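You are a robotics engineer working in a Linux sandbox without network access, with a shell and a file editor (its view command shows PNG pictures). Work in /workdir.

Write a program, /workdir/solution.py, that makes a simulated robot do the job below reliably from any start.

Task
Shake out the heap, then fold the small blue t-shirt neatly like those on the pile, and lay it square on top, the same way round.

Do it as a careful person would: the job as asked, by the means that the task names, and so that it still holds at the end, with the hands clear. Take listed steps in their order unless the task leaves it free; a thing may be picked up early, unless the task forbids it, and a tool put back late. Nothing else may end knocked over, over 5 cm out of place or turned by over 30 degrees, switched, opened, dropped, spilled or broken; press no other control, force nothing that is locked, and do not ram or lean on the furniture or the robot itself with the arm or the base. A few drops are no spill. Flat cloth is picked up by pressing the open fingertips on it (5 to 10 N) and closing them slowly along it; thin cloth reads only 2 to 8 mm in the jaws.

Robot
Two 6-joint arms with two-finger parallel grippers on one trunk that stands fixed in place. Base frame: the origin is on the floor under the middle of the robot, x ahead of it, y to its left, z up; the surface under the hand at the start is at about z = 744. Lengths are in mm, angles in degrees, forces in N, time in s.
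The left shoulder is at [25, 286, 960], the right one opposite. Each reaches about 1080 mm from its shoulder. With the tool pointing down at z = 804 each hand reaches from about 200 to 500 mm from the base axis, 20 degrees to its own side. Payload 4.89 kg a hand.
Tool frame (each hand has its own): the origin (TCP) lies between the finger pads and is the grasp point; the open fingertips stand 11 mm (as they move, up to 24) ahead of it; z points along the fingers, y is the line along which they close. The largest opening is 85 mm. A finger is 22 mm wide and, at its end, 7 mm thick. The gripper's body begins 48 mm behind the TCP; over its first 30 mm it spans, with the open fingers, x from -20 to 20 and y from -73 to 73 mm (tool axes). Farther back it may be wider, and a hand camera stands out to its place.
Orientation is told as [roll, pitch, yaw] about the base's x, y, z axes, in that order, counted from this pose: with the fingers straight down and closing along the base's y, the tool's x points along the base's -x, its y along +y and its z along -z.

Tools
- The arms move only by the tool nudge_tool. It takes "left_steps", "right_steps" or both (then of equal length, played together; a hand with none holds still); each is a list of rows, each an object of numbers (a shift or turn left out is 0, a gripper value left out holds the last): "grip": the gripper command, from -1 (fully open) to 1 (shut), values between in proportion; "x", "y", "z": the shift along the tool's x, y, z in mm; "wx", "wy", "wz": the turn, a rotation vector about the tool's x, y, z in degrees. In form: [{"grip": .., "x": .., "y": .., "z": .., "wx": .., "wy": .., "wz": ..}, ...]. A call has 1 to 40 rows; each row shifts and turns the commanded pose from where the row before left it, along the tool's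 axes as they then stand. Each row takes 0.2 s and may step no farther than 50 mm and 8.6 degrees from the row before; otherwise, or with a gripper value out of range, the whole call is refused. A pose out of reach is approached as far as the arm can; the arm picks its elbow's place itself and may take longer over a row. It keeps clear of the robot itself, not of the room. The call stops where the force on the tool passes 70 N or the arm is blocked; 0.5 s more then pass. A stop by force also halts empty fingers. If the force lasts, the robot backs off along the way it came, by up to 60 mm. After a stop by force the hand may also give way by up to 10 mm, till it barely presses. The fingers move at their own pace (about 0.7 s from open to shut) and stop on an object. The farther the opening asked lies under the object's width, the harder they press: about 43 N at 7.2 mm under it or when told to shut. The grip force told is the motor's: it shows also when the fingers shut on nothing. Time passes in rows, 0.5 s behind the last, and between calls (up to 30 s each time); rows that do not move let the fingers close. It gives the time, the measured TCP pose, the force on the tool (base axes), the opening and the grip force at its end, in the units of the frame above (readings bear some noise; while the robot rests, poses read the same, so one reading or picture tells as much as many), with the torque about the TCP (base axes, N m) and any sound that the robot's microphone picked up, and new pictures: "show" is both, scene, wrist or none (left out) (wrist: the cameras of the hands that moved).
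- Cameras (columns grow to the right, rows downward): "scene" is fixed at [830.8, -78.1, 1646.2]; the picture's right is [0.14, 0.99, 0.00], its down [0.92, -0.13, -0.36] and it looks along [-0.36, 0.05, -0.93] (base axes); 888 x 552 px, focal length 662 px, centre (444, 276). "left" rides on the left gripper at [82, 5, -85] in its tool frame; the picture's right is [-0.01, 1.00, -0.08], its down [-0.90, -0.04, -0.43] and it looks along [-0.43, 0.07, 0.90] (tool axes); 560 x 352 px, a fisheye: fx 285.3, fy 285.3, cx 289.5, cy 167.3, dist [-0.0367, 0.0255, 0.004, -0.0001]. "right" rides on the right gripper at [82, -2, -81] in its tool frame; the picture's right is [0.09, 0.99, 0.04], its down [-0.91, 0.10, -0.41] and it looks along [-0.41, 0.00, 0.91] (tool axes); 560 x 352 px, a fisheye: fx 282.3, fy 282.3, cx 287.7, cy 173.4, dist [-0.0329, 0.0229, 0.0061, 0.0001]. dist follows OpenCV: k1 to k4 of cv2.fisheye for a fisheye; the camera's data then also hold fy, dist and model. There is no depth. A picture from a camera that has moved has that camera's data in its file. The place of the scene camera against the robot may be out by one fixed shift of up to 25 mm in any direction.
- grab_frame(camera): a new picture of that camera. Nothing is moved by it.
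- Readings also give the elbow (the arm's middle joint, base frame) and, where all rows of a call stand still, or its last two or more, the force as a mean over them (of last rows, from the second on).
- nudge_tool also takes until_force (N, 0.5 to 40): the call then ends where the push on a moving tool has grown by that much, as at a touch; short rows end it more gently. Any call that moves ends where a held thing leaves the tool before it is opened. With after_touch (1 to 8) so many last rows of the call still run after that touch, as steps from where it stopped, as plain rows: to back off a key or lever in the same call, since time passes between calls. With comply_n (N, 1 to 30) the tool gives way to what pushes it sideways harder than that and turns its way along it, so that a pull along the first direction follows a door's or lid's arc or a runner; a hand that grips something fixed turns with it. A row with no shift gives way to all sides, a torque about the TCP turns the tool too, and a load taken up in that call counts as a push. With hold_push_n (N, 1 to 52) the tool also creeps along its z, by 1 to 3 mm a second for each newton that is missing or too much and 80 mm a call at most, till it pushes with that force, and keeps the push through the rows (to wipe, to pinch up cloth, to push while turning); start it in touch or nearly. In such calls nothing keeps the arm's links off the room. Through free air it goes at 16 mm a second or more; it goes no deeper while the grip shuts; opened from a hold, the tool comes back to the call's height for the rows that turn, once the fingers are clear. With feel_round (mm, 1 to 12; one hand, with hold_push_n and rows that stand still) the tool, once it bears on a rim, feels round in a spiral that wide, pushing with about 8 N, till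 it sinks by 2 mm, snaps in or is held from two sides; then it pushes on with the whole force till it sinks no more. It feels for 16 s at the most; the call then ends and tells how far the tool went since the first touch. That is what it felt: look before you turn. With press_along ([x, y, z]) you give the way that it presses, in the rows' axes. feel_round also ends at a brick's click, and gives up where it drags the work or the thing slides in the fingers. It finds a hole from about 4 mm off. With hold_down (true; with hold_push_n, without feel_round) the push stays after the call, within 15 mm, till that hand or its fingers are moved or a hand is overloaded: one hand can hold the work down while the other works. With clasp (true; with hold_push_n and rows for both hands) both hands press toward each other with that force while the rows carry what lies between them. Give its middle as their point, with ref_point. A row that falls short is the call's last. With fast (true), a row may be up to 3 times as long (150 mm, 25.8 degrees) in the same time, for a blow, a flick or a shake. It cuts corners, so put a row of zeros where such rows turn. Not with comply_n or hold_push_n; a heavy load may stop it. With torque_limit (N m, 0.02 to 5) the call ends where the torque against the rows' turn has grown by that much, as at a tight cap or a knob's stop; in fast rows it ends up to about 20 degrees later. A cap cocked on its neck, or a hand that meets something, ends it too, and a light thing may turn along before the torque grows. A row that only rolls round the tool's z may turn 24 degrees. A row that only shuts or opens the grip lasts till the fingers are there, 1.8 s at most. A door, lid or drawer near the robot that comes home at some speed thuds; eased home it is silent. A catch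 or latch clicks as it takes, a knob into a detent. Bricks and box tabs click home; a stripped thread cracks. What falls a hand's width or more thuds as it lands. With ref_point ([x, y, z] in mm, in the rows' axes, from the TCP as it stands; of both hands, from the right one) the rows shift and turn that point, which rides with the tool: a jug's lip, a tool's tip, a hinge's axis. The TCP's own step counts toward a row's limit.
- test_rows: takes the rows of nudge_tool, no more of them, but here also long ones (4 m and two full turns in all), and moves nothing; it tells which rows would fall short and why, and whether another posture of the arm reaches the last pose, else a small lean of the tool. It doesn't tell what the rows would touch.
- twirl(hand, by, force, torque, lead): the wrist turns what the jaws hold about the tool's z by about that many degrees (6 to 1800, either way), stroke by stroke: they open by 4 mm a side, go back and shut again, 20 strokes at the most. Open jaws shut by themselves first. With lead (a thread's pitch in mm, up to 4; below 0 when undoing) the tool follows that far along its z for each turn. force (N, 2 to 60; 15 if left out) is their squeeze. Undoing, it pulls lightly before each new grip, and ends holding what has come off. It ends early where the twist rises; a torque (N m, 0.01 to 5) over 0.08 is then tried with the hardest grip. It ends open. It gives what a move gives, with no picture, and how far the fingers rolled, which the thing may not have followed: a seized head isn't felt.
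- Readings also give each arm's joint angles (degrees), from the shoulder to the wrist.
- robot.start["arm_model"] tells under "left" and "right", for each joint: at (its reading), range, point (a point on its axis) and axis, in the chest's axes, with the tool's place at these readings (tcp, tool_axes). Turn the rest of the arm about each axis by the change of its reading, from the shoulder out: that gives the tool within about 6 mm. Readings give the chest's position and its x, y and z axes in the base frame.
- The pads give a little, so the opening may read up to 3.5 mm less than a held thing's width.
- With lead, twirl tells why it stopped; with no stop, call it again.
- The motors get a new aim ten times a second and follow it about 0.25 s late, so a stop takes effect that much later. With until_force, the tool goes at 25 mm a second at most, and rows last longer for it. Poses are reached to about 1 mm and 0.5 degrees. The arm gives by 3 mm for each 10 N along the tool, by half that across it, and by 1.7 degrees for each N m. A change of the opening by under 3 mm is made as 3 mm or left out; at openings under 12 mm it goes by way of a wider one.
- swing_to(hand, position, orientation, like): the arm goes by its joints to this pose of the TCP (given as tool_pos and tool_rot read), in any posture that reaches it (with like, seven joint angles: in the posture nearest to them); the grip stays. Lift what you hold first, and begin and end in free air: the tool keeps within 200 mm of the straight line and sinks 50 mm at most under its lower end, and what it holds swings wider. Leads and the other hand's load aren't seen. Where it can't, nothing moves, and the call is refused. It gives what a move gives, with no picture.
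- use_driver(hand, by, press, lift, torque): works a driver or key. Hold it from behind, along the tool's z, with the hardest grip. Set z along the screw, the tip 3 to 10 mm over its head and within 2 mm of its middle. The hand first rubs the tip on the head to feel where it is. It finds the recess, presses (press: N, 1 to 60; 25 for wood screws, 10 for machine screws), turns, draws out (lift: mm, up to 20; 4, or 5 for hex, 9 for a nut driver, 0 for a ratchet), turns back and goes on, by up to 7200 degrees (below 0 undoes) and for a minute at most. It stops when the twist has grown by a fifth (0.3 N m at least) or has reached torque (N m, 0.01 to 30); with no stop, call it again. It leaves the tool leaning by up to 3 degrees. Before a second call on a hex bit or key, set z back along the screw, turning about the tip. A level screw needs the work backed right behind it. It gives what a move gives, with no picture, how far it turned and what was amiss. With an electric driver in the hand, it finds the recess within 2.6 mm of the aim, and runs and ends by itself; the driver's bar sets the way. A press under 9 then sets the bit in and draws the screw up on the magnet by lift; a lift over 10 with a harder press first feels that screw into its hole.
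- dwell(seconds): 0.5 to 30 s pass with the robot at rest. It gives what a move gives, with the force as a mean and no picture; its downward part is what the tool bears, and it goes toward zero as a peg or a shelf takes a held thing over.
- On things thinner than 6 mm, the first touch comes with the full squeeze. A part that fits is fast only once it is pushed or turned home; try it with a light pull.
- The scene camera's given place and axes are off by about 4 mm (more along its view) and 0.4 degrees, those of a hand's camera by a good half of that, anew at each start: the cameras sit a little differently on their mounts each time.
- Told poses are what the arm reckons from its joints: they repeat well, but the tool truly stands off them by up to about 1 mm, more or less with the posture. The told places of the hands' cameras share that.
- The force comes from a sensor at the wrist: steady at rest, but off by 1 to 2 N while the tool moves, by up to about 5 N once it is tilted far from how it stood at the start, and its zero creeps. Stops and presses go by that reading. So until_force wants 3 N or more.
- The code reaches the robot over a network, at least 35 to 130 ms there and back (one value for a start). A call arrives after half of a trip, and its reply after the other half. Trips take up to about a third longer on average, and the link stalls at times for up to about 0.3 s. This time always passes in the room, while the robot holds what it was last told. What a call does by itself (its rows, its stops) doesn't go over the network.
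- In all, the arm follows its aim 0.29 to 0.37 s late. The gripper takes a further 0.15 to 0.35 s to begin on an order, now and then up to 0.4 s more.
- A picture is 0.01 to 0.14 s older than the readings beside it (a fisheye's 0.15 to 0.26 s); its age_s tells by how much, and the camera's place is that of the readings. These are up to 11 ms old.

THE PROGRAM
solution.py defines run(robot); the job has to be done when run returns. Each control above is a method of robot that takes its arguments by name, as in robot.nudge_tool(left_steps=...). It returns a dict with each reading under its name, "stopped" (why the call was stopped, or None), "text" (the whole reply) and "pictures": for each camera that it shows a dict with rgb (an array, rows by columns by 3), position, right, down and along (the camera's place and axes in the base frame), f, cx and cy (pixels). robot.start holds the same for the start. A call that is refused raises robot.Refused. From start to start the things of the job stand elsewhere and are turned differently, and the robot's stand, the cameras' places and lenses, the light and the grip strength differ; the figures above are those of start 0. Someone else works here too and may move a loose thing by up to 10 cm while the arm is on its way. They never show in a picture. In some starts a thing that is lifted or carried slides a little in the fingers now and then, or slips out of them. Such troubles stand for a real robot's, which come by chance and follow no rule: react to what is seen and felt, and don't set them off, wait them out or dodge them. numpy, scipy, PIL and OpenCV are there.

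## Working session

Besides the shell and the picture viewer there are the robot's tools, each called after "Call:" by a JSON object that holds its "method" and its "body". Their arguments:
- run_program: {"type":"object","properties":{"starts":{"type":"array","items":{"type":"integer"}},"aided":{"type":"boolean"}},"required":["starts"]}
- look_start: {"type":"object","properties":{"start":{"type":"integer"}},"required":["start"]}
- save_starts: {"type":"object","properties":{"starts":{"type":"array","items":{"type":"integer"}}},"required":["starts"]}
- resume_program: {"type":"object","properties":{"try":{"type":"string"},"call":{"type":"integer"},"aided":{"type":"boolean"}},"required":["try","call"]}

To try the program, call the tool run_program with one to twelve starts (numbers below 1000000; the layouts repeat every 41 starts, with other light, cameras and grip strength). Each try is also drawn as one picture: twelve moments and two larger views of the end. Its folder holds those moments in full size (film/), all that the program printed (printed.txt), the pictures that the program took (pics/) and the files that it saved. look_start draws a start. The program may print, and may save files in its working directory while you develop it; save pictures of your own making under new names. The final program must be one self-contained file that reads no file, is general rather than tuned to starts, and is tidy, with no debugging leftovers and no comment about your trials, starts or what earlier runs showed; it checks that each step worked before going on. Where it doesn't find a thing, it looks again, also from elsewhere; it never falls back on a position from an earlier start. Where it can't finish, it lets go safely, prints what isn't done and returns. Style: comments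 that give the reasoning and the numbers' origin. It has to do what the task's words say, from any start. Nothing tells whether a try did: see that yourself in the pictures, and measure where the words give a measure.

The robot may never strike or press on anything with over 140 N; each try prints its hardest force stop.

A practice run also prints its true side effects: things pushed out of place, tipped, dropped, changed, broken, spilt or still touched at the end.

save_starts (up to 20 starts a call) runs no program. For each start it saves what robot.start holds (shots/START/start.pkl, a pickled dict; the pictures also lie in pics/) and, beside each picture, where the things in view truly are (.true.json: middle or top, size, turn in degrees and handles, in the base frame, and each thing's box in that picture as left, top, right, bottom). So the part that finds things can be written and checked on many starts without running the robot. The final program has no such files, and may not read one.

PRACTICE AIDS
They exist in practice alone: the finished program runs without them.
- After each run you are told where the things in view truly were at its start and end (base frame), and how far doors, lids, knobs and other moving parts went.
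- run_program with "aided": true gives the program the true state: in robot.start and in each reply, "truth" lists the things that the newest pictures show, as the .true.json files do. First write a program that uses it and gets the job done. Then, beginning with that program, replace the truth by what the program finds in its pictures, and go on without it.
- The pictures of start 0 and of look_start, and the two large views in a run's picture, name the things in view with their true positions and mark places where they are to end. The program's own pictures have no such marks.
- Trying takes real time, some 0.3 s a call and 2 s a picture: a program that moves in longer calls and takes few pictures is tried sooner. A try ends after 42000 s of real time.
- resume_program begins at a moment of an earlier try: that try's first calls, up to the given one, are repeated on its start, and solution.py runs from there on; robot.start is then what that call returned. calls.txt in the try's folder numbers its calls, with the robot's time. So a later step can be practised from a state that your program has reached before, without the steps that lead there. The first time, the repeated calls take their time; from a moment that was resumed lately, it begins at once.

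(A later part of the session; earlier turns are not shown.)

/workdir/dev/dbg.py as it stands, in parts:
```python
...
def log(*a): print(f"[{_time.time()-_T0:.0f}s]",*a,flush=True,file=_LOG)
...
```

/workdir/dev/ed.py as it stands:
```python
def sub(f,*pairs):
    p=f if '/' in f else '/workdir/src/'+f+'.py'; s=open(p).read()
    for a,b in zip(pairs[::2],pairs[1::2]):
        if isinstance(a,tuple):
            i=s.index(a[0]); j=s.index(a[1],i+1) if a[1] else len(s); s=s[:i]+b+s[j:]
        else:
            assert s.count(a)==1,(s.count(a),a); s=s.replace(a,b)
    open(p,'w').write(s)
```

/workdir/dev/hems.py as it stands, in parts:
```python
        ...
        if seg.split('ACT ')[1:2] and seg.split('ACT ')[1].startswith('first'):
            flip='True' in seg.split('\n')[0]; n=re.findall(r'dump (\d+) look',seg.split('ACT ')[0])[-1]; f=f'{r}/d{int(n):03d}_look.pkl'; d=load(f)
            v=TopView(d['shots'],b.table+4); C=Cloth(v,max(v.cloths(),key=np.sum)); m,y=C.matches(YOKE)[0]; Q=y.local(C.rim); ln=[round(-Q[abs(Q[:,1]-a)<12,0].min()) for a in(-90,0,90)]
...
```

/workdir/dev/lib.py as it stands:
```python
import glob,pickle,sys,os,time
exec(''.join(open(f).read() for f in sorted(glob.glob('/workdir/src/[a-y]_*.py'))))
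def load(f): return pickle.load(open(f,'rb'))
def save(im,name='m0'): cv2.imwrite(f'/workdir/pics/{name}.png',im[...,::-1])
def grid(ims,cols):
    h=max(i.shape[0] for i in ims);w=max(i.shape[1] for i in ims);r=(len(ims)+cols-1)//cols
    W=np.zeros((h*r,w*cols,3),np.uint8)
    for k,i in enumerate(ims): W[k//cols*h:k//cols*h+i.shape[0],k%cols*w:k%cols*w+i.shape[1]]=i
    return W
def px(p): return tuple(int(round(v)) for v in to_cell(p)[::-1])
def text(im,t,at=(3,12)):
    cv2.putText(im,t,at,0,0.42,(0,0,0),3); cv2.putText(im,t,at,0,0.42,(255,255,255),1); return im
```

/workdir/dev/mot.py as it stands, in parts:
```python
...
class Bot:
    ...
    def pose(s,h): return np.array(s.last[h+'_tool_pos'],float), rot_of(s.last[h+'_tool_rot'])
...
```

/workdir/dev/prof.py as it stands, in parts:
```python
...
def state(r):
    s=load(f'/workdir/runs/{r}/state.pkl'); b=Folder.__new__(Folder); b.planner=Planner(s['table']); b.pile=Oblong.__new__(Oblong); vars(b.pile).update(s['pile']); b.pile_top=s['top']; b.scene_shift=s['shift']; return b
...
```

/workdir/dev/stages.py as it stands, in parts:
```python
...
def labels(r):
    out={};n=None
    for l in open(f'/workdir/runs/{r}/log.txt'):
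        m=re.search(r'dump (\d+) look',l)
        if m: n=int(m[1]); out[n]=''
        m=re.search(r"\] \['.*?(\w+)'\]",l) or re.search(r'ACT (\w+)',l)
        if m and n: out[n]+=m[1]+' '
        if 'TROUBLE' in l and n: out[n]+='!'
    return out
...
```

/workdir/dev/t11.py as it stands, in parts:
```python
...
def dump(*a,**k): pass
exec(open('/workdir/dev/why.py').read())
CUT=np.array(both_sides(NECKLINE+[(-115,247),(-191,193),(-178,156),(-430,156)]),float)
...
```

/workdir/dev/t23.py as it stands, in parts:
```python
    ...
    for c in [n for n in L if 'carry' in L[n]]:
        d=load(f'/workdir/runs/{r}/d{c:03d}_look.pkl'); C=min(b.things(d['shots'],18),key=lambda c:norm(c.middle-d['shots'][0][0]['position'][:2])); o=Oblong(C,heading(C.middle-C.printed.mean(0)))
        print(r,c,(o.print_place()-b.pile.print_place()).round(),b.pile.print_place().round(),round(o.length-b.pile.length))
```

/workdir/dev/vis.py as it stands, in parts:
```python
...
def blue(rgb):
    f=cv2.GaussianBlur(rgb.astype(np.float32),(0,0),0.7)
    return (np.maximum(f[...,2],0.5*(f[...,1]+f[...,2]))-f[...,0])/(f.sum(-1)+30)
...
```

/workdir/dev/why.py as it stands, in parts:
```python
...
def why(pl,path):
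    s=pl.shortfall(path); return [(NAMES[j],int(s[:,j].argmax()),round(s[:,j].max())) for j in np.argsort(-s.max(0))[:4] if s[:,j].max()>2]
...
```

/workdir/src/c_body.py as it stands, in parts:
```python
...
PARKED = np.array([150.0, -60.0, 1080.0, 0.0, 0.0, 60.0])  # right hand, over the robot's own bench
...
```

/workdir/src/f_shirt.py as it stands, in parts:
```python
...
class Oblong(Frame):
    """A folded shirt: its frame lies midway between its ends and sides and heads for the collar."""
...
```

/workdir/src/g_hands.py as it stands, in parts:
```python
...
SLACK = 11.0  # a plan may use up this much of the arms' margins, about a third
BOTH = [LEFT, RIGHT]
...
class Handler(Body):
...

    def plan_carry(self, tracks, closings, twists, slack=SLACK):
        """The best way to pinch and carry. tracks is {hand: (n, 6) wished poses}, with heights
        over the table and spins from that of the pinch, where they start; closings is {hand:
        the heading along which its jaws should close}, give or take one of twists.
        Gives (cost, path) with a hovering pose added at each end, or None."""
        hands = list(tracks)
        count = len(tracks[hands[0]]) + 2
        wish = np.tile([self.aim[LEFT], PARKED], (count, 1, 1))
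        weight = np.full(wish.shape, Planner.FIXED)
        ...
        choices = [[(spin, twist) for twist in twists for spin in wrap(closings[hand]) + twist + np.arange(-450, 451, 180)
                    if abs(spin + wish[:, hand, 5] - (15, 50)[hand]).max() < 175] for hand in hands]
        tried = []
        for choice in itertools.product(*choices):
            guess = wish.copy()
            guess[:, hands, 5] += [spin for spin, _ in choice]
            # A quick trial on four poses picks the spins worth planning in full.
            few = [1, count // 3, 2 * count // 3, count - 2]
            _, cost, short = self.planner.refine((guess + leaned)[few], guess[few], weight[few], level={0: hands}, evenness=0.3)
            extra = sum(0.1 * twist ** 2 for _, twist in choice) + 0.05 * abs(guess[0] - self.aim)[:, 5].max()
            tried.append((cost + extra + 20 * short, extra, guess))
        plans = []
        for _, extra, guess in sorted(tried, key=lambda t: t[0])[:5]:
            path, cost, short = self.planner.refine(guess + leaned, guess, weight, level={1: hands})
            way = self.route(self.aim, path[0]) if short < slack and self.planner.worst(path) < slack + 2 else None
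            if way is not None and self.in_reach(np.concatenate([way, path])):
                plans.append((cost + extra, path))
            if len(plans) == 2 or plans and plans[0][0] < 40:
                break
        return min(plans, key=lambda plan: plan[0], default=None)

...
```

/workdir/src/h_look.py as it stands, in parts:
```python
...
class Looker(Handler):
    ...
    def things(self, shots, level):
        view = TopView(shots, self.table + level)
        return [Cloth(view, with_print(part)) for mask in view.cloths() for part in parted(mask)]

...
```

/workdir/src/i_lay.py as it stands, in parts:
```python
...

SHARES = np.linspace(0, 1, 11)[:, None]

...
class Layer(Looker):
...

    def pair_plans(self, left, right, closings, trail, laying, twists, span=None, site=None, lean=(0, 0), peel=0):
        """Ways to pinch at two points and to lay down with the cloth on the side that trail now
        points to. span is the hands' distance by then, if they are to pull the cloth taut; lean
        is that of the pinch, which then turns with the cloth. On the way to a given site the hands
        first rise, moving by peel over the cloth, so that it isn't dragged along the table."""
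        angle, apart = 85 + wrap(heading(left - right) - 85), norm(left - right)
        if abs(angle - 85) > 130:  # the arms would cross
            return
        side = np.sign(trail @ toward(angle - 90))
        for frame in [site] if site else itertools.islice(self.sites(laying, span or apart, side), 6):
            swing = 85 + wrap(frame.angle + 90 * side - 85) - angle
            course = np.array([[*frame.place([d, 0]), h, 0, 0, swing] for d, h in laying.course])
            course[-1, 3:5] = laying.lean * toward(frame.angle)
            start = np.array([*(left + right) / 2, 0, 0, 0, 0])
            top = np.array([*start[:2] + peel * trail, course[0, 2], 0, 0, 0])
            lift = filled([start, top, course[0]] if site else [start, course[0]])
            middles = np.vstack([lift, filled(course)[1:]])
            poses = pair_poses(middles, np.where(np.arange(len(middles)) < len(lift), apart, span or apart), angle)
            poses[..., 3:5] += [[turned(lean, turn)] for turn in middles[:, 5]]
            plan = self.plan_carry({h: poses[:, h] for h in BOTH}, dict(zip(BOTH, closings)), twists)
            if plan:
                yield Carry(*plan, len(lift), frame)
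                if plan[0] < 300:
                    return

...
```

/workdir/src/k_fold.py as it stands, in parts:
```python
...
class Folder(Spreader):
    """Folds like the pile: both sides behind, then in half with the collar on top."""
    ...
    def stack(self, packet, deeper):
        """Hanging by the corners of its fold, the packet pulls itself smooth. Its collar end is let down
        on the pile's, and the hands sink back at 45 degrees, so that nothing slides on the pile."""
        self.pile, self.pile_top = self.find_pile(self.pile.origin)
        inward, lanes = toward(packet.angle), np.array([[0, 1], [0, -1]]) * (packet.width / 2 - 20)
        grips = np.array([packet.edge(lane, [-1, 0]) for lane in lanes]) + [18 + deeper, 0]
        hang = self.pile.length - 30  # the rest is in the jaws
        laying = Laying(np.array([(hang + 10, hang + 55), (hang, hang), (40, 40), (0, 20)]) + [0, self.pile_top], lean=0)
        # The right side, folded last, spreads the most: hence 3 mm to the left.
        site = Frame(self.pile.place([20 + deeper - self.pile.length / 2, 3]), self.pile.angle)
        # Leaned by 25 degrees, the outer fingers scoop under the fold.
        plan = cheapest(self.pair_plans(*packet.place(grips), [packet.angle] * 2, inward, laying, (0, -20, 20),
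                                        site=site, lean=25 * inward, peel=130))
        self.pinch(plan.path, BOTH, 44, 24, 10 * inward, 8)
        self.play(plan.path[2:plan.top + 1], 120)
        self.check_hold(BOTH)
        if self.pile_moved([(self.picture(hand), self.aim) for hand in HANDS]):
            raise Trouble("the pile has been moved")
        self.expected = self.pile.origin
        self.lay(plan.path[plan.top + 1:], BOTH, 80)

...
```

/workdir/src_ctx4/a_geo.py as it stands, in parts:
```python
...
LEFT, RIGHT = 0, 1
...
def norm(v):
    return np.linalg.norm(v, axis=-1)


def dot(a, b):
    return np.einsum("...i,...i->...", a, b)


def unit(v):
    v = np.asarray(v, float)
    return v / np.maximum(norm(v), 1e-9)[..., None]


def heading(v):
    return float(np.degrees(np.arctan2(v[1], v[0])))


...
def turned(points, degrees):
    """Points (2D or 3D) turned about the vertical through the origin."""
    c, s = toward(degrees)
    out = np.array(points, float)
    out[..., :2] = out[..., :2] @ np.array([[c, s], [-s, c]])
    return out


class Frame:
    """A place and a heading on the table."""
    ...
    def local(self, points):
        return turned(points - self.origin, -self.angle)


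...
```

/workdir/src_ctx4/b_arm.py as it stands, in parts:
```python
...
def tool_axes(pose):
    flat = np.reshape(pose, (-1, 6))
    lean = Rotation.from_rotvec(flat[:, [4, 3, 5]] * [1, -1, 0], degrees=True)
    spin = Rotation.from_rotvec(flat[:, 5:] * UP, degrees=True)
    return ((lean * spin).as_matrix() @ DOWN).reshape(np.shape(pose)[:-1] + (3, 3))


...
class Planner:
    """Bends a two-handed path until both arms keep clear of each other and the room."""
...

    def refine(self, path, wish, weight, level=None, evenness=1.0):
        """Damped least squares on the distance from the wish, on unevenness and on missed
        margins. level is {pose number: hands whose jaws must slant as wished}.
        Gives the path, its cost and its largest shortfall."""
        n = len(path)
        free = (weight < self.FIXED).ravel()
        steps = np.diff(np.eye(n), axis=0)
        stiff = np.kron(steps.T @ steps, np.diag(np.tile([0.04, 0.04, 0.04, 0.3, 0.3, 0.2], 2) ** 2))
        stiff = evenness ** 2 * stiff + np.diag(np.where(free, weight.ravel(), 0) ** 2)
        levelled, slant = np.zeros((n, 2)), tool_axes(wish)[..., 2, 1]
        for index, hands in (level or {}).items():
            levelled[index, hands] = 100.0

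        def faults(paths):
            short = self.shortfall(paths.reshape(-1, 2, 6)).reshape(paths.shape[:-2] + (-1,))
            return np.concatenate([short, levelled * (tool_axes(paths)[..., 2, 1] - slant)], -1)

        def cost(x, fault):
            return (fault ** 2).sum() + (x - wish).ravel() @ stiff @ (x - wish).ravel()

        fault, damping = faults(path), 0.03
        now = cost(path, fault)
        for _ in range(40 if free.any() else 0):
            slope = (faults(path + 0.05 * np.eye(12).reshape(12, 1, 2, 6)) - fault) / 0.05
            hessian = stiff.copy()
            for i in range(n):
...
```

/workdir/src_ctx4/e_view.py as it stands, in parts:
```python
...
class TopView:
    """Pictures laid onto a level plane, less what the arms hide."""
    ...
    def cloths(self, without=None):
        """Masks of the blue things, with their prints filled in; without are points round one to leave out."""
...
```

```bash
cd /workdir/dev; for k in 82 83 84 85 86 87 88 89 94 97 99 101; do echo "== $k $(grep -m1 PILE ../runs/014_start$k/log.txt | cut -d' ' -f2-9)"; grep -hE "CHECK the (first|second)|TR strip|CHECK the shirt" ../runs/014_start$k/log.txt | sed 's/^\[[0-9]*s\] //; s/ neck.*//; s/CHECK the first.*uneven//; s/CHECK the second.*uneven/|/; s/TR strip//; s/CHECK.*overhang/ => over/; s/along.*/\n/; s/longer=[-0-9]*//' | paste -s -d' ' | sed 's/   /\n/g'; done
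```

```text
== 82 PILE [416.6 -47. ] -54.3 218.1 178.2 38.0
 bend=4 collar=-11 span=88 | width=-20 length=7 taper=-3 bulge=3  top 33 own [[-217, -5, 20], [-202, 16, 10], [118, -62, 26], [114, 60, 22]]  => over=10  wider=15  
== 83 PILE [373.3   0.8] 1.7 217.8 179.6
 bend=17 collar=-15 span=97 | width=-18 length=12 taper=8 bulge=9  top 29 own [[-212, -18, 16], [-209, 10, 20], [115, -59, 26], [102, 22, 17]]  => over=7  wider=5  
== 84 PILE [412.5 -56.3] -12.5 216.9 177.1 36.1 fill
 bend=9 collar=0 span=98 | width=-4 length=10 taper=-0 bulge=4  top 28 own [[-200, -42, 12], [-206, 13, 15], [119, -57, 22], [123, 32, 14]]  => over=16  wider=21!
 bend=7 collar=-1 span=96 | width=-9 length=12 taper=-5 bulge=4  top 28 own [[-200, -29, 18], [-209, 19, 15], [116, -58, 24], [123, 51, 18]]  => over=9  wider=8  
== 85 PILE [380.5 -42.5] -3.3 218.0 177.6 35.3 fill
 bend=4 collar=-12 span=85 | width=-16 length=6 taper=-8 bulge=3  top 45 own [[-208, -15, 19], [-201, 8, 17], [120, -53, 22], [110, 49, 12]]  => over=9  wider=6  
== 86 PILE [429.1  20.8] 33.7 216.9 177.6 40.2
 bend=9 collar=-2 span=104 | width=-7 length=2 taper=-8 bulge=6  top 38 own [[-200, -17, 4], [-192, 9, 18], [117, -56, 14], [95, 30, 11]]  => over=15  wider=17  
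== 87 PILE [442.4  -3.3] -1.4 217.1 177.5 38.8
 bend=4 collar=-11 span=87 | width=-12 length=9 taper=7 bulge=6  top 35 own [[-206, -10, 19], [-211, 25, 20], [113, -50, 14], [124, 62, 14]]  => over=14  wider=24!
 bend=4 collar=-4 span=89 | width=-7 length=8 taper=-0 bulge=1  top 33 own [[-206, -24, 17], [-214, 24, 19], [113, -48, 22], [113, 38, 20]]  => over=14  wider=22!
 bend=6 collar=-3 span=96 | width=-3 length=12 taper=6 bulge=2  top 33 own [[-203, -38, 28], [-211, 20, 20], [121, -50, 17], [102, 27, 20]]  => over=9  wider=16  
== 88 PILE [407.7  42.2] 33.7 216.2 177.6 39.0
 bend=11 collar=-21! span=73  bend=12 collar=-12 span=80 | width=-16 length=8 taper=-5 bulge=4  top 30 own [[-215, -13, 8], [-206, 36, 10], [119, -48, 25], [116, 55, 13]]  => over=12  wider=16  
== 89 PILE [451.6  37.5] -7.4 216.9 178.5 37.4
 bend=4 collar=-10 span=88 | width=-19 length=8 taper=-2 bulge=2  top 29 own [[-209, -14, 14], [-211, 10, 16], [117, -60, 29], [123, 71, 11]]  => over=6  wider=5  
== 94 PILE [384.1 -25.8] -7.0 217.1 177.0 36.4 fill
 bend=18 collar=-12 span=85 | width=-11 length=4 taper=-7 bulge=3  top 30 own [[-207, -22, 24], [-214, 20, 20], [111, -47, 25], [122, 64, 11]]  => over=6  wider=9  
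== 97 PILE [470.4   3.4] 58.7 218.2 178.8
 bend=5 collar=-4 span=92 | width=-13 length=8 taper=4 bulge=3  top 37 own [[-211, -18, 23], [-209, 13, 23], [113, -57, 28], [122, 69, 11]]  => over=54!  wider=65!  
== 99 PILE [442.3  -6. ] 40.2 217.6 179.3
 bend=6 collar=-4 span=96 | width=-17 length=11 taper=-4 bulge=3  top 32 own [[-204, -18, 16], [-207, 25, 24], [124, -54, 27], [123, 67, 14]]  => over=26!  wider=30!
 bend=6 collar=-8 span=92 | width=-19 length=10 taper=-2 bulge=3  top 29 own [[-213, -12, 14], [-206, 13, 18], [123, -54, 27], [113, 50, 22]]  => over=15  wider=21!
 bend=7 collar=-9 span=93 | width=-15 length=12 taper=-10 bulge=3  top 27 own [[-199, -23, 17], [-202, 12, 15], [125, -54, 27], [123, 69, 9]]  => over=20!  wider=17
 bend=10 collar=-9 span=99 | width=-14 length=11 taper=-14 bulge=5  top 30 own [[-207, -26, 21], [-209, 19, 12], [126, -59, 27], [118, 23, 23]]  => over=17  wider=17  
== 101 PILE [496.9  35.7] -23.1 217.2 178.1 37.7
 bend=4 collar=-8 span=90 | width=-19 length=6 taper=4 bulge=2  top 32 own [[-210, -15, 21], [-203, 16, 13], [119, -50, 26], [114, 60, 9]]  => over=0  wider=-7  
```

```bash
cd /workdir/dev; export OMP_NUM_THREADS=1; cat > t24.py <<'E'
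from prof import *
ims=[]
for k,n in((97,23),(97,24),(87,17),(99,62)):
    r=f'014_start{k}'; b=state(r); d=load(f'/workdir/runs/{r}/d{n:03d}_look.pkl'); v=TopView(d['shots'],b.table+4); im=v.rgb.copy()
    for m in v.cloths(): cv2.drawContours(im,cv2.findContours(m.astype(np.uint8),0,1)[0],-1,(255,0,0),1); print(k,n,m.sum()*4,v.points[m].mean(0).round(),np.median(v.blue[m]).round(3),np.median(v.rgb[m],0))
    ims.append(text(im[:400,:400].copy(),f'{k}:{n}')); ims.append(cv2.resize(d['shots'][1][0]['rgb'],(400,251)))
save(grid(ims[::2]+ims[1::2],4))
E
python3 t24.py; grep -E "dump|ACT|plan" ../runs/014_start99/log.txt | sed -n '/dump 61 /,/dump 68 /p' | cut -c1-80;  grep -E "dump|ACT|plan" ../runs/014_start97/log.txt | sed -n '/dump 22 /,/dump 27 /p' | cut -c1-80
```

```text
97 23 54696 [485.  -2.] 0.234 [ 93. 193. 214.]
97 24 54100 [495. -41.] 0.197 [110. 210. 235.]
87 17 43360 [456.  -5.] 0.277 [ 73. 146. 193.]
99 62 49872 [450. -12.] 0.264 [ 86. 175. 218.]
[15356s] dump 61 look
[15366s] dump 62 look
[15376s] dump 63 look
[15376s] ACT draw 1606.7
[15378s] plan (74, [[[415, -194, 743, 16, -7, -22], [150, -60, 1080, 0, 0, 60]],
[15489s] dump 64 look
[15498s] dump 65 look
[15498s] ACT draw 1636.2
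[15499s] plan (59, [[[418, -191, 743, 11, -12, -45], [150, -60, 1080, 0, 0, 60]]
[15539s] dump 66 look
[15546s] dump 67 look
[15546s] ACT draw 1666.6
[15547s] plan (87, [[[422, -192, 743, 13, -10, -36], [150, -60, 1080, 0, 0, 60]]
[15590s] dump 68 look
[4217s] dump 22 look
[4225s] dump 23 look
[4231s] dump 24 look
[4238s] dump 25 look
[4245s] dump 26 look
[4245s] ACT draw 621.6
[4246s] plan (5, [[[616, -79, 732, 0, -3, -84], [150, -60, 1080, 0, 0, 60]], [[4
[4339s] dump 27 look
```

View /workdir/pics/m0.png

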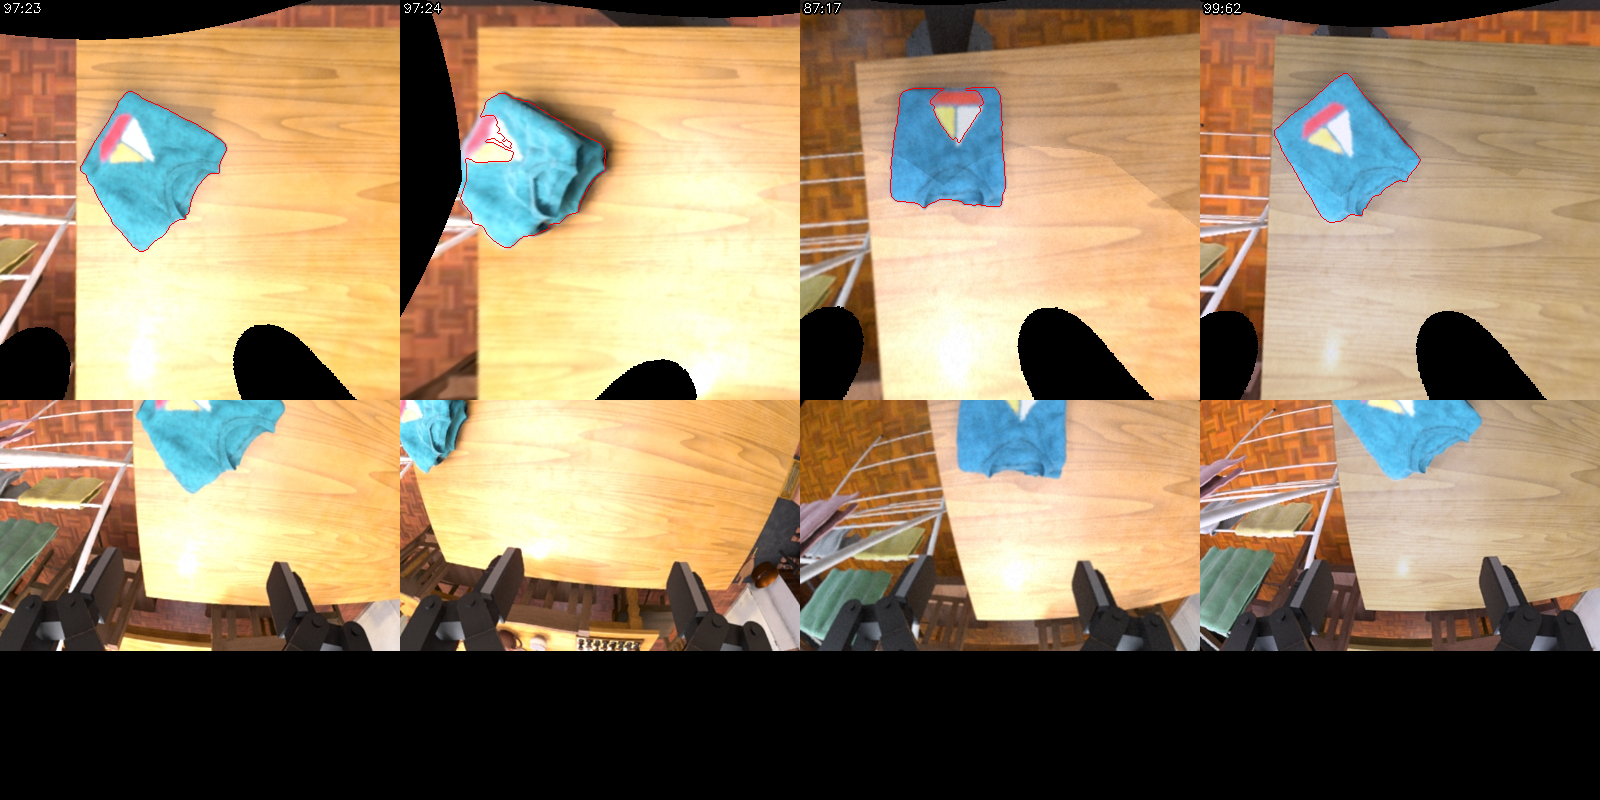

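```bash
cd /workdir/dev; export OMP_NUM_THREADS=1; cat > hg.py <<'E'
"""hg.py RUN k..: both wrist pictures of the packet hanging over the pile"""
from lib import *
ims=[]
for k in sys.argv[2:]:
    for f in sorted(glob.glob(f'/workdir/runs/{sys.argv[1]}_start{k}/pics/*_right.png'),key=lambda f:int(os.path.basename(f).split('_')[0]))[1:3]:
        n=int(os.path.basename(f).split('_')[0]); l=glob.glob(os.path.dirname(f)+f'/*{n-1}_left.png')
        l=[x for x in l if int(os.path.basename(x).split('_')[0])==n-1][0]
        ims+=[text(cv2.resize(cv2.imread(x)[...,::-1],(448,282)),f'{k}:{n}') for x in(l,f)]
save(grid(ims,4))
E
python3 hg.py 014 97 99 86 88 83 89 101; for k in 97 99 86 89; do sed -n '/ACT carry/,/CHECK the shirt/p' ../runs/014_start$k/log.txt | grep -A8 -m1 plan | grep -E "plan|hold_push|n=[0-9][0-9]" | cut -c1-230; done
```

```text
[3881s] plan (233, [[[592, 336, 732, 22, -12, -110], [551, 205, 732, 29, 6, 70]], [[363, -35, 789, 49, 9, -35], [480, -107, 789, 36, 11, 139]]])
[3883s]   clk 553.9 n=15  L [555.2, 349.9, 795.9, 22.6, -11.6, -110.0] F[-0.2, 0.5, 0.7] w43.9 R [512.8, 217.1, 794.7, 29.0, 6.0, 69.9] F[0.5, 1.2, -0.3] w43.9 
[3951s]   clk 560.5 n=8 {'hold_push_n': 8} L [592.4, 334.0, 741.7, 22.5, -12.1, -110.0] F[-1.4, 0.1, 4.8] w5.8 R [551.8, 204.6, 742.9, 29.2, 5.7, 70.2] F[-1.0, 0.5, 5.7] w5.8 
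[4045s]   clk 566.7 n=25  L [465.5, 133.8, 1013.3, 67.8, -5.1, -43.0] F[3.9, -1.3, 1.1] w4.7 R [582.6, 62.5, 1012.0, 47.6, 1.8, 154.8] F[-2.5, 3.2, 0.4] w4.0 
[4169s]   clk 571.8 n=20  L [362.0, -35.0, 790.8, 48.9, 8.4, -35.6] F[1.3, -0.2, 0.9] w4.7 R [480.0, -106.7, 788.5, 36.1, 10.7, 139.2] F[0.0, 2.5, 0.8] w4.3 
[5170s] plan (124, [[[598, 330, 743, 25, -13, -86], [565, 199, 743, 28, 6, 74]], [[329, -10, 803, 23, 0, -31], [416, -113, 803, 26, 18, 130]]])
[5172s]   clk 745.1 n=13  L [559.9, 341.7, 807.0, 24.5, -11.9, -85.5] F[0.0, 1.0, -0.9] w43.5 R [524.8, 211.0, 805.6, 27.7, 6.6, 74.7] F[-0.2, -0.4, 0.4] w44.5 
[5235s]   clk 751.6 n=8 {'hold_push_n': 8} L [600.5, 329.5, 750.2, 24.9, -12.4, -85.5] F[-1.7, 1.4, 5.7] w6.5 R [565.6, 201.9, 753.3, 28.2, 6.2, 74.7] F[-1.4, 0.2, 4.7] w6.8 
[5339s]   clk 757.5 n=26  L [479.6, 118.2, 1024.8, 25.3, -7.7, -38.9] F[1.7, 0.1, -1.0] w6.0 R [567.0, 15.0, 1025.9, 55.4, 19.5, 132.9] F[-1.3, 0.1, 0.0] w5.2 
[5514s]   clk 762.7 n=20  L [328.1, -9.5, 802.4, 23.6, -0.3, -31.2] F[1.0, 0.1, -1.5] w6.0 R [416.4, -112.7, 802.5, 26.5, 18.0, 129.5] F[-0.4, 0.6, 1.2] w5.2 
[2458s] plan (66, [[[600, 365, 744, 20, -18, -113], [556, 232, 744, 27, -2, 67]], [[315, 32, 803, 29, -3, -61], [393, -84, 803, 28, 17, 119]]])
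[2461s]   clk 346.8 n=16  L [563.8, 381.2, 807.2, 19.4, -18.2, -113.7] F[-0.2, -0.4, 0.0] w44.5 R [521.4, 247.5, 808.2, 26.8, -2.3, 66.5] F[0.5, -1.7, 0.6] w44.5 
[2653s]   clk 353.7 n=8 {'hold_push_n': 8} L [602.1, 362.8, 749.6, 19.6, -18.2, -113.5] F[0.2, -0.3, 4.4] w3.8 R [558.5, 232.4, 754.3, 26.8, -1.8, 66.4] F[-1.7, 0.3, 6.3] w6.7 
[2788s]   clk 359.6 n=26  L [478.8, 141.8, 1026.2, 29.1, -4.1, -61.5] F[0.6, -0.4, -0.8] w3.5 R [556.7, 24.4, 1023.2, 54.3, 11.1, 118.5] F[-0.8, -0.3, -0.8] w3.8 
[2939s]   clk 364.5 n=20  L [315.2, 32.3, 803.8, 29.0, -2.9, -61.3] F[0.7, 0.9, 0.1] w3.5 R [393.6, -83.9, 800.7, 28.5, 17.2, 118.7] F[1.7, 0.3, -0.3] w3.8 
[2136s] plan (62, [[[598, 386, 743, 22, -14, -110], [555, 267, 743, 30, 9, 70]], [[369, 110, 799, 33, -5, -97], [357, -15, 799, 21, 17, 83]]])
[2139s]   clk 300.4 n=15  L [559.4, 399.7, 805.4, 21.9, -13.6, -110.2] F[0.2, -1.3, -0.2] w43.9 R [517.8, 279.8, 805.7, 30.3, 9.1, 69.3] F[2.3, -0.2, -0.4] w43.9 
[2216s]   clk 306.7 n=8 {'hold_push_n': 8} L [598.7, 384.1, 752.5, 21.8, -14.0, -110.2] F[-2.5, -0.9, 6.1] w6.8 R [559.1, 267.5, 752.1, 30.7, 8.9, 69.4] F[0.1, 0.0, 6.4] w5.9 
[2323s]   clk 312.4 n=25  L [566.0, 89.5, 1021.4, 27.0, -3.9, -94.8] F[0.3, -1.0, -1.4] w6.5 R [554.7, -33.7, 1021.0, 33.5, 19.5, 82.8] F[3.3, 0.3, -1.4] w5.9 
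[2428s]   clk 317.2 n=20  L [369.3, 109.5, 797.0, 32.9, -4.4, -97.1] F[0.6, -1.5, -0.9] w6.5 R [357.2, -14.9, 798.0, 20.7, 17.5, 83.0] F[3.0, 0.5, -0.3] w5.6 
```

View /workdir/pics/m0.png

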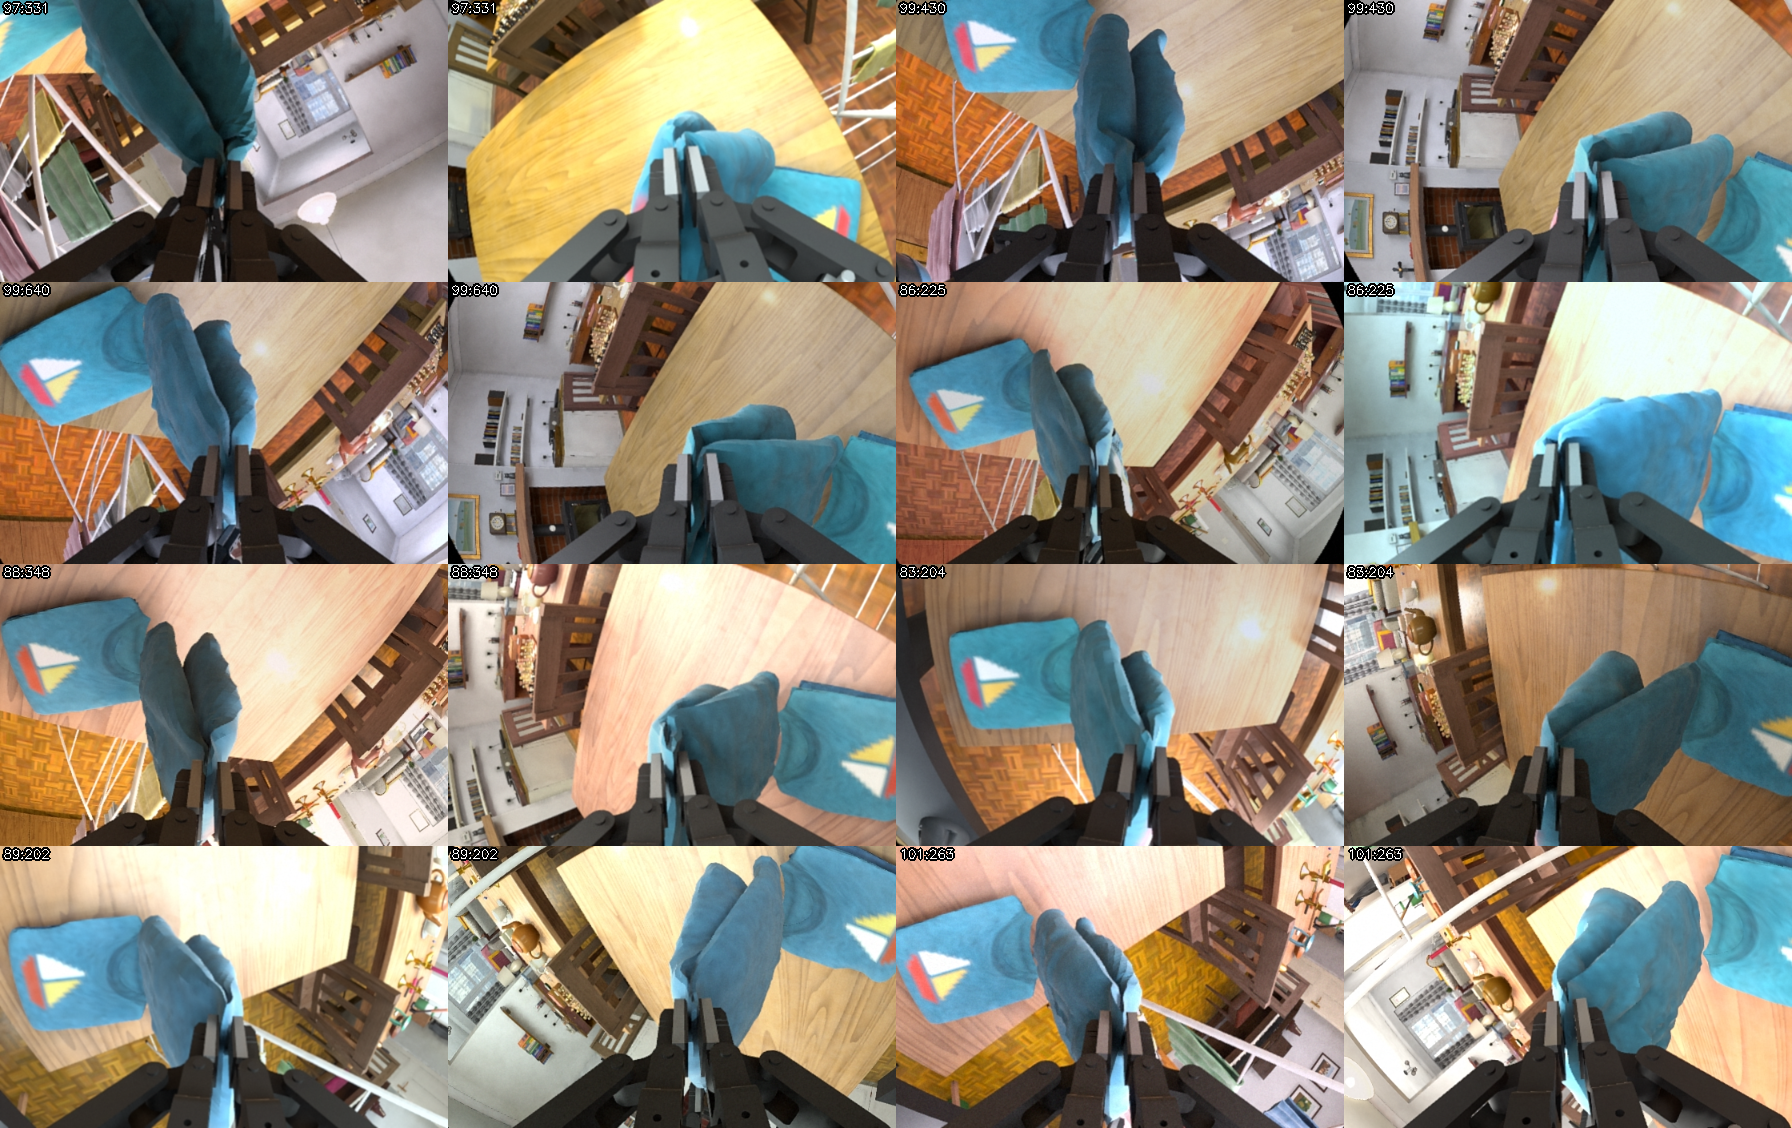

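```bash
cd /workdir/dev; export OMP_NUM_THREADS=1; cat > roll.py <<'E'
"""roll.py RUN..: roll of each hand since the pinch (inward +) against the spread of its side"""
from prof import *
R=[]
def hw(rim,x): q=rim[abs(rim[:,0]-x)<6,1]; return np.array([q.max(),-q.min()])
for r in sorted(sum([glob.glob(f'/workdir/runs/{a}_start*') for a in sys.argv[1:]],[])):
    r=r.split('/')[-1]; L=labels(r); N=list(L); b=state(r); f=lambda n:f'/workdir/runs/{r}/d{n:03d}_look.pkl'
    for part in open(f'/workdir/runs/{r}/log.txt').read().split('ACT ')[1:]:
        if not part.startswith('carry'): last=re.findall(r'dump (\d+) look',part); continue
        if 'CHECK the shirt' not in part: last=re.findall(r'dump (\d+) look',part); continue
        part=part[:part.index('CHECK the shirt')]; n=int(re.findall(r'dump (\d+) look',part)[-1]); c=int(last[-1])
        P=[np.array([eval(a),eval(b_)]) for a,b_ in re.findall(r'L (\[[^]]*\]).* R (\[[^]]*\])',part[part.index('hold_push'):])][:3]
        def roll(p):
            line=unit(p[0,:3]-p[1,:3]); return np.degrees(np.arcsin(tool_axes(p)[...,2]@line))*[-1,1]
        d=load(f(c)); C=min(b.things(d['shots'],18),key=lambda c:norm(c.middle-d['shots'][0][0]['position'][:2])); o=Oblong(C,heading(P[0][0,:2]-P[0][1,:2])-90)
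        d=load(f(n)); S=b.pile.local(min(b.things(d['shots'],52),key=lambda c:norm(c.middle-b.pile.origin)).rim)
        a0,a1,s0,s1=hw(o.rim,-70),hw(o.rim,70),hw(S,-75),hw(S,70)
        R.append([b.pile.angle,*roll(P[0]),*(roll(P[1])-roll(P[0])),*(roll(P[2])-roll(P[0])),*a0,*a1,*s0,*s1,*(s1-a1),r])
print('pile | pinch L R | top | end | packet fold, collar | stack fold, collar | spread L R')
for x in sorted(R): print(f'{x[0]:4.0f}',*[f'|{a:4.0f}{b:4.0f}' for a,b in zip(x[1:-1:2],x[2:-1:2])],x[-1])
print(hw(b.pile.rim,-75),hw(b.pile.rim,70))
E
python3 roll.py 012 013 014; python3 -c "
import pickle; L=pickle.load(open('layouts.pkl','rb')); print([(k,round(L[k]['az']),L[k]['c'].round().tolist()) for k in (L if isinstance(L,dict) else range(len(L)))])"; cat why.py
```

```text
pile | pinch L R | top | end | packet fold, collar | stack fold, collar | spread L R
 -54 |  10  14 |  -5   2 |  -5   3 |  84  84 |  83  88 |  86  85 |  98 101 |  15  13 014_start82
 -54 |   4   5 |  -3   4 |   0  -1 |  88  94 |  82  86 |  84  92 | 105 113 |  23  28 012_start41
 -26 |  10  14 |   1  -2 |   2  -2 |  84  79 |  81  59 |  82  81 |  89  87 |   7  28 013_start9
 -23 |  11  13 |  -1  -2 |  -1   1 |  86  84 |  83  88 |  87  82 |  90  88 |   6  -1 014_start101
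 -13 |   9  13 |  -0 -11 |   3  -6 |  87  87 |  83  86 |  92  80 | 101  90 |  18   4 014_start84
 -13 |  11   7 |   1  -4 |   0  -0 |  93  89 |  90  87 |  93  84 |  97 107 |   7  20 014_start84
 -12 |  15  10 |  -0   0 |  -2  -0 |  31  63 |  76  93 |  80  82 |  93  89 |  16  -4 012_start43
 -11 |  16   8 |   6  -8 |  -1   1 |  82  84 |  81  83 |  84  81 |  86  92 |   5   9 013_start14
  -9 |  14   8 |   1  -5 |  -6   5 |  87  83 |  84  87 |  86  86 |  87 106 |   4  19 013_start18
  -8 |   2  21 |   4 -14 |   8 -12 |  86  84 |  78  80 |  82  88 | 101  91 |  23  11 012_start48
  -7 |   6  17 |  -5   4 |  -5   2 |  86  82 |  81  81 |  84  82 |  98  91 |  17  10 014_start89
  -7 |   9  14 |  -2  -6 |   2  -6 |  92  86 |  80  83 |  87  83 |  99  92 |  19   9 013_start12
  -7 |   9  14 |   4  -5 |  -0  -3 |  88  87 |  83  94 |  91  82 |  96  94 |  13   1 014_start94
  -3 |  16   9 |  -1   1 |  -7  -1 |  86  82 |  80  79 |  86  83 |  85  98 |   5  19 014_start85
  -2 |   6  12 |  -3   2 |  -6   5 |  83  84 |  79  90 |  81  87 |  86 102 |   7  12 013_start8
  -2 |   2   5 |   3 -32 |   4  -8 |  95  97 |  84  81 |  82  96 | 103 118 |  19  37 012_start52
  -2 |   7   7 |   0 -13 |   0  -3 |  89  91 |  81  77 |  79  87 | 100 120 |  19  43 012_start46
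  -2 |  11   8 |   0  -1 |   0  -4 |  88  88 |  80  88 |  87  85 |  86 102 |   6  14 013_start11
  -2 |  11   8 |   1 -21 |  -4  -8 |  88  82 |  85  75 |  87  86 | 106 111 |  20  36 012_start49
  -1 |   3  17 |   9 -11 |   4  -4 |  93  90 |  85  87 |  94  90 | 105 101 |  20  15 014_start87
  -1 |   5  12 |   4  -5 |  -1  -0 |  90  91 |  91  89 |  94  91 | 107 101 |  15  12 014_start87
  -1 |   8   9 |   5  -6 |  -0  -1 |  93  89 |  91  92 |  88  92 |  99 101 |   8   9 014_start87
   2 |   5  16 |   3  -9 |   7  -6 |  91  87 |  88  85 |  94  84 |  99  93 |  12   8 014_start83
  10 |  13   8 |  13 -26 |   2 -11 |  85  84 |  84  85 |  86  90 |  86 115 |   1  29 013_start16
  34 |   2  18 |   5 -28 |   8 -13 |  88  85 |  83  79 |  90  79 | 115 104 |  32  25 012_start47
  34 |   9   8 |  11 -27 |  10 -11 |  54  66 |  86 101 |  93  23 |  89 108 |   3   7 014_start86
  34 |  13   9 |   9 -19 |   5  -6 |  90  89 |  84  79 |  93  89 |  90 101 |   7  21 014_start88
  40 |  20   5 |   8 -37 |  -2 -12 |  84  82 |  84  85 |  80  92 |  86 123 |   3  38 013_start17
  40 |   4  14 |  18 -32 |  11 -18 |  85  89 |  88  86 |  84  94 |  96 119 |   8  33 014_start99
  40 |   5  14 |  25 -35 |  16 -17 |  85  85 |  89  88 |  84  86 |  92 108 |   3  19 014_start99
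  40 |   6  13 |  19 -32 |  14 -15 |  86  88 |  88  86 |  86  91 |  87 113 |  -0  27 014_start99
  40 |   9  10 |  15 -31 |  10 -11 |  86  87 |  90  88 |  85  89 |  97 108 |   7  20 014_start99
  43 |  10  12 |  12 -22 |   5  -5 |  86  88 |  83  89 |  84  86 |  86 104 |   2  15 013_start13
  59 |   4  14 |  52 -53 |  32 -39 |  87  86 |  89  91 |  90  92 | 103 145 |  14  54 014_start97
[86.68279378 86.72111699] [91.67116609 92.06851215]
[(0, -49, [420.0, -51.0]), (1, 13, [374.0, 0.0]), (2, -7, [414.0, -56.0]), (3, -7, [381.0, -41.0]), (4, 37, [432.0, 24.0]), (5, 1, [445.0, -3.0]), (6, 30, [410.0, 43.0]), (7, -5, [453.0, 37.0]), (8, 2, [417.0, 64.0]), (9, -17, [488.0, 42.0]), (10, -57, [538.0, -1.0]), (11, -1, [386.0, -32.0])]
LN=['foot','shoulder','upper','elbow','fore','w1','w2','grip','knuck','fing','cam']
NAMES=['apart_L'+n for n in LN[1:]]
for h in 'LR': NAMES+=[h+n for n in['far','near','radius','pitch-','pitch+','swing','roll','lift']+['over_'+LN[i] for i in(5,7,8,10)]+['self_'+n for n in LN[6:]]+['airer_'+n for n in LN[3:]]]
def why(pl,path):
    s=pl.shortfall(path); return [(NAMES[j],int(s[:,j].argmax()),round(s[:,j].max())) for j in np.argsort(-s.max(0))[:4] if s[:,j].max()>2]
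_rf=Planner.refine
def _rf2(s,path,wish,weight,level=None,evenness=1.0):
    r=_rf(s,path,wish,weight,level,evenness)
    if level and 1 in level and os.environ.get('W'): print('   try n',len(path),'cost',round(r[1]),'short',round(r[2]),why(s,r[0]),r[0][[1,-2]].round().astype(int).tolist())
    return r
Planner.refine=_rf2
```

```bash
cd /workdir/dev; export OMP_NUM_THREADS=1; cp -r ../src ../src_ctx5; cat > /tmp/p.py <<'E'
from ed import sub
sub('b_arm','level=None, evenness=1.0):','level=None, evenness=1.0, steadiness=0.0):',
'''hands whose jaws must slant as wished}.
''','''hands whose jaws must slant as wished}; steadiness
        weighs how much they roll toward or away from each other, counted from that pose.
''',
'''            levelled[index, hands] = 100.0
''','''            levelled[index, hands] = 100.0
            for hand in hands:
                rolls = np.zeros((n,) + path.shape)
                rolls[range(n), range(n), hand, 3:5] = unit(wish[:, LEFT, :2] - wish[:, RIGHT, :2])
                rolls = steadiness * (rolls - rolls[index]).reshape(n, -1)
                stiff += rolls.T @ rolls
''')
sub('g_hands','twists, slack=SLACK):','twists, slack=SLACK, steadiness=0.0):','level={0: hands}, evenness=0.3)','{0: hands}, 0.3, steadiness)','level={1: hands})','{1: hands}, 1.0, steadiness)')
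sub('i_lay','lean=(0, 0), peel=0):','lean=(0, 0), peel=0, toe_in=0):',
'''            plan = self.plan_carry({h: poses[:, h] for h in BOTH}, dict(zip(BOTH, closings)), twists)''',
'''            poses[..., 3:5] += toe_in * unit(middles[:, None, :2] - poses[..., :2]) * np.minimum(np.arange(len(poses)) / 4, 1)[:, None, None]
            plan = self.plan_carry({h: poses[:, h] for h in BOTH}, dict(zip(BOTH, closings)), twists, steadiness=STEADY * bool(toe_in))''',
'SHARES = np','STEADY = 0.5\nSHARES = np')
sub('k_fold','peel=130))','peel=130, toe_in=8))')
sub('/workdir/dev/why.py','level=None,evenness=1.0):','level=None,*a):','level,evenness)','level,*a)')
E
PYTHONPATH=. python3 /tmp/p.py; cat > t25.py <<'E'
from prof import *
exec(open('why.py').read())
import fake
ST={}
for r in sorted(glob.glob('/workdir/runs/01[1-9]_start*')):
    if os.path.exists(r+'/state.pkl'): ST[int(r.split('start')[1])%41]=load(r+'/state.pkl')
class Got(Exception): pass
def pinch(s,path,*a): s.way=path; raise Got
Folder.pinch=pinch; Folder.in_reach=lambda *a:True
_c=cheapest; PL=[0]
def cheapest(p): PL[0]=_c(p); return PL[0]
exec(os.environ.get('X',''))
for k in sorted(ST,key=lambda k:ST[k]['pile']['angle']):
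    if sys.argv[1:] and str(k) not in sys.argv[1:]: continue
    s=ST[k]; b=Folder.__new__(Folder); b.planner=Planner(s['table']); b.planner.airer=Frame(**s['airer']); b.pile=Oblong.__new__(Oblong); vars(b.pile).update(s['pile']); b.pile_top=s['top']
    b.find_pile=lambda *a:(b.pile,b.pile_top); b.aim=np.array([[*b.pile.origin+[80,0],b.table+300,4,0,0],PARKED])
    p=Oblong.__new__(Oblong); vars(p).update(s['pile']); p.origin=np.array([665.,275]); p.angle=-18; p.width=172
    t=time.time()
    try: b.stack(p,0)
    except Got: pass
    except OutOfReach: print(k,'NONE'); continue
    P=b.way; line=unit(P[:,0,:3]-P[:,1,:3]); z=tool_axes(P)[...,2]; roll=np.degrees(np.arcsin(dot(z,line[:,None])))*[-1,1]; pitch=np.degrees(np.arctan2(dot(z,turned(line,-90)[:,None]),-z[...,2])); T=PL[0].top
    tw=np.degrees(np.arcsin(dot(tool_axes(P)[...,1],line[:,None])))
    f=lambda a:'%3d %3d|'%tuple(a.round())
    print('%2d %3d'%(k,b.pile.angle),'cost %4d'%PL[0].cost,'roll',f(roll[1]),f(roll[T]-roll[1]),f(roll[T+1]-roll[1]),f(roll[-2]-roll[1]),'pitch',f(pitch[1]),f(pitch[T]),f(pitch[-2]),'tw',f(tw[1]),f(tw[T]),why(b.planner,P)[:2],'%.0fs'%(time.time()-t))
E
python3 t25.py
```

```text
Traceback (most recent call last):
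  File "/workdir/dev/t25.py", line 22, in <module>
    P=b.way; line=unit(P[:,0,:3]-P[:,1,:3]); z=tool_axes(P)[...,2]; roll=np.degrees(np.arcsin(dot(z,line[:,None])))*[-1,1]; pitch=np.degrees(np.arctan2(dot(z,turned(line,-90)[:,None]),-z[...,2])); T=PL[0].top
                                                                                                                                                                                                       ^^^^^^^^^
AttributeError: 'int' object has no attribute 'top'
```

```bash
cd /workdir/dev; export OMP_NUM_THREADS=1; sed -i '1s/.*/exec(open("lib.py").read())/' t25.py; python3 t25.py; cat ed.py >/dev/null; nproc
```

```text
10 -57 cost   44 roll   7  14|   8   7|   8   7|   7   6| pitch  25  26|  27  43|  26  31| tw   3   2|   4   7| [] 1s
 0 -54 cost   30 roll  10  11|   8   8|   8   7|   7   7| pitch  26  25|  28  32|  26  28| tw   3   1|   5   4| [] 1s
 9 -26 cost   54 roll  14   6|   8   6|   8   7|   7   7| pitch  26  25|  27  49|  26  32| tw   4   1|   6  -1| [] 1s
19 -23 cost   52 roll  11  10|   8   6|   8   6|   7   7| pitch  26  25|  26  52|  26  34| tw   3   1|   5  12| [] 1s
 2 -12 cost   73 roll  15   6|   7   6|   7   7|   6   4| pitch  26  25|  30  46|  25  21| tw   4   1|   5  19| [] 2s
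14 -10 cost  103 roll  17   4|   8   5|   8   6|   7   7| pitch  26  25|  23  62|  21  36| tw   4   0|   5  31| [] 1s
18  -8 cost   54 roll  10  11|   8   7|   8   7|   6   5| pitch  25  25|  25  40|  18  24| tw   3   2|   4  10| [] 1s
 7  -7 cost   36 roll   7  13|   8   7|   8   7|   7   7| pitch  25  25|  23  36|  18  28| tw   3   1|   5   5| [] 1s
12  -6 cost   74 roll  12   8|   8   7|   8   7|   5   3| pitch  26  25|  24  41|  17  19| tw   4   1|   5  11| [] 2s
 3  -3 cost   70 roll  12   9|   8   7|   8   8|   6   4| pitch  26  25|  25  32|  24   7| tw   4   1|   5   5| [] 1s
 8  -2 cost   66 roll   6  14|   8   6|   8   7|   6   6| pitch  25  26|  20  45|   7  30| tw   2   2|   3   8| [] 1s
11  -1 cost   89 roll  17   3|   8   6|   8   7|   6   5| pitch  26  25|  20  50|  13  18| tw   5   0|   5  15| [] 2s
 5  -1 cost   44 roll   9  11|   8   6|   8   7|   7   7| pitch  26  25|  24  44|  25  26| tw   3   1|   5  14| [] 1s
 1   1 cost   77 roll  11   9|   8   6|   8   7|   4   5| pitch  25  25|  22  41|  12  16| tw   2   2|   3  10| [] 2s
16   9 cost  143 roll  13   6|   8   3|   8   6|   4   7| pitch  26  27|  23  57|  17  26| tw   4  20|   5  38| [] 2s
 4  33 cost  198 roll  23  -9|   8   5|   8   7|   6   8| pitch  27  30|  20  56|  26  31| tw   6 -23|   5 -25| [] 1s
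 6  33 cost  133 roll  22  -2|   8   4|   8   5|   6   8| pitch  27  25|  22  47|  29  31| tw   6  -2|   6 -16| [] 2s
17  40 cost  229 roll  23  -9|   8   4|   8   7|   6   8| pitch  27  30|  19  63|  27  30| tw   6 -23|   6 -27| [] 1s
13  43 cost  207 roll  15   3|   8   2|   8   4|   7   8| pitch  32  25|  21  61|  25  21| tw  24   0|  23   0| [('apart_Lcam', 1, 2)] 2s
15 NONE
1
```

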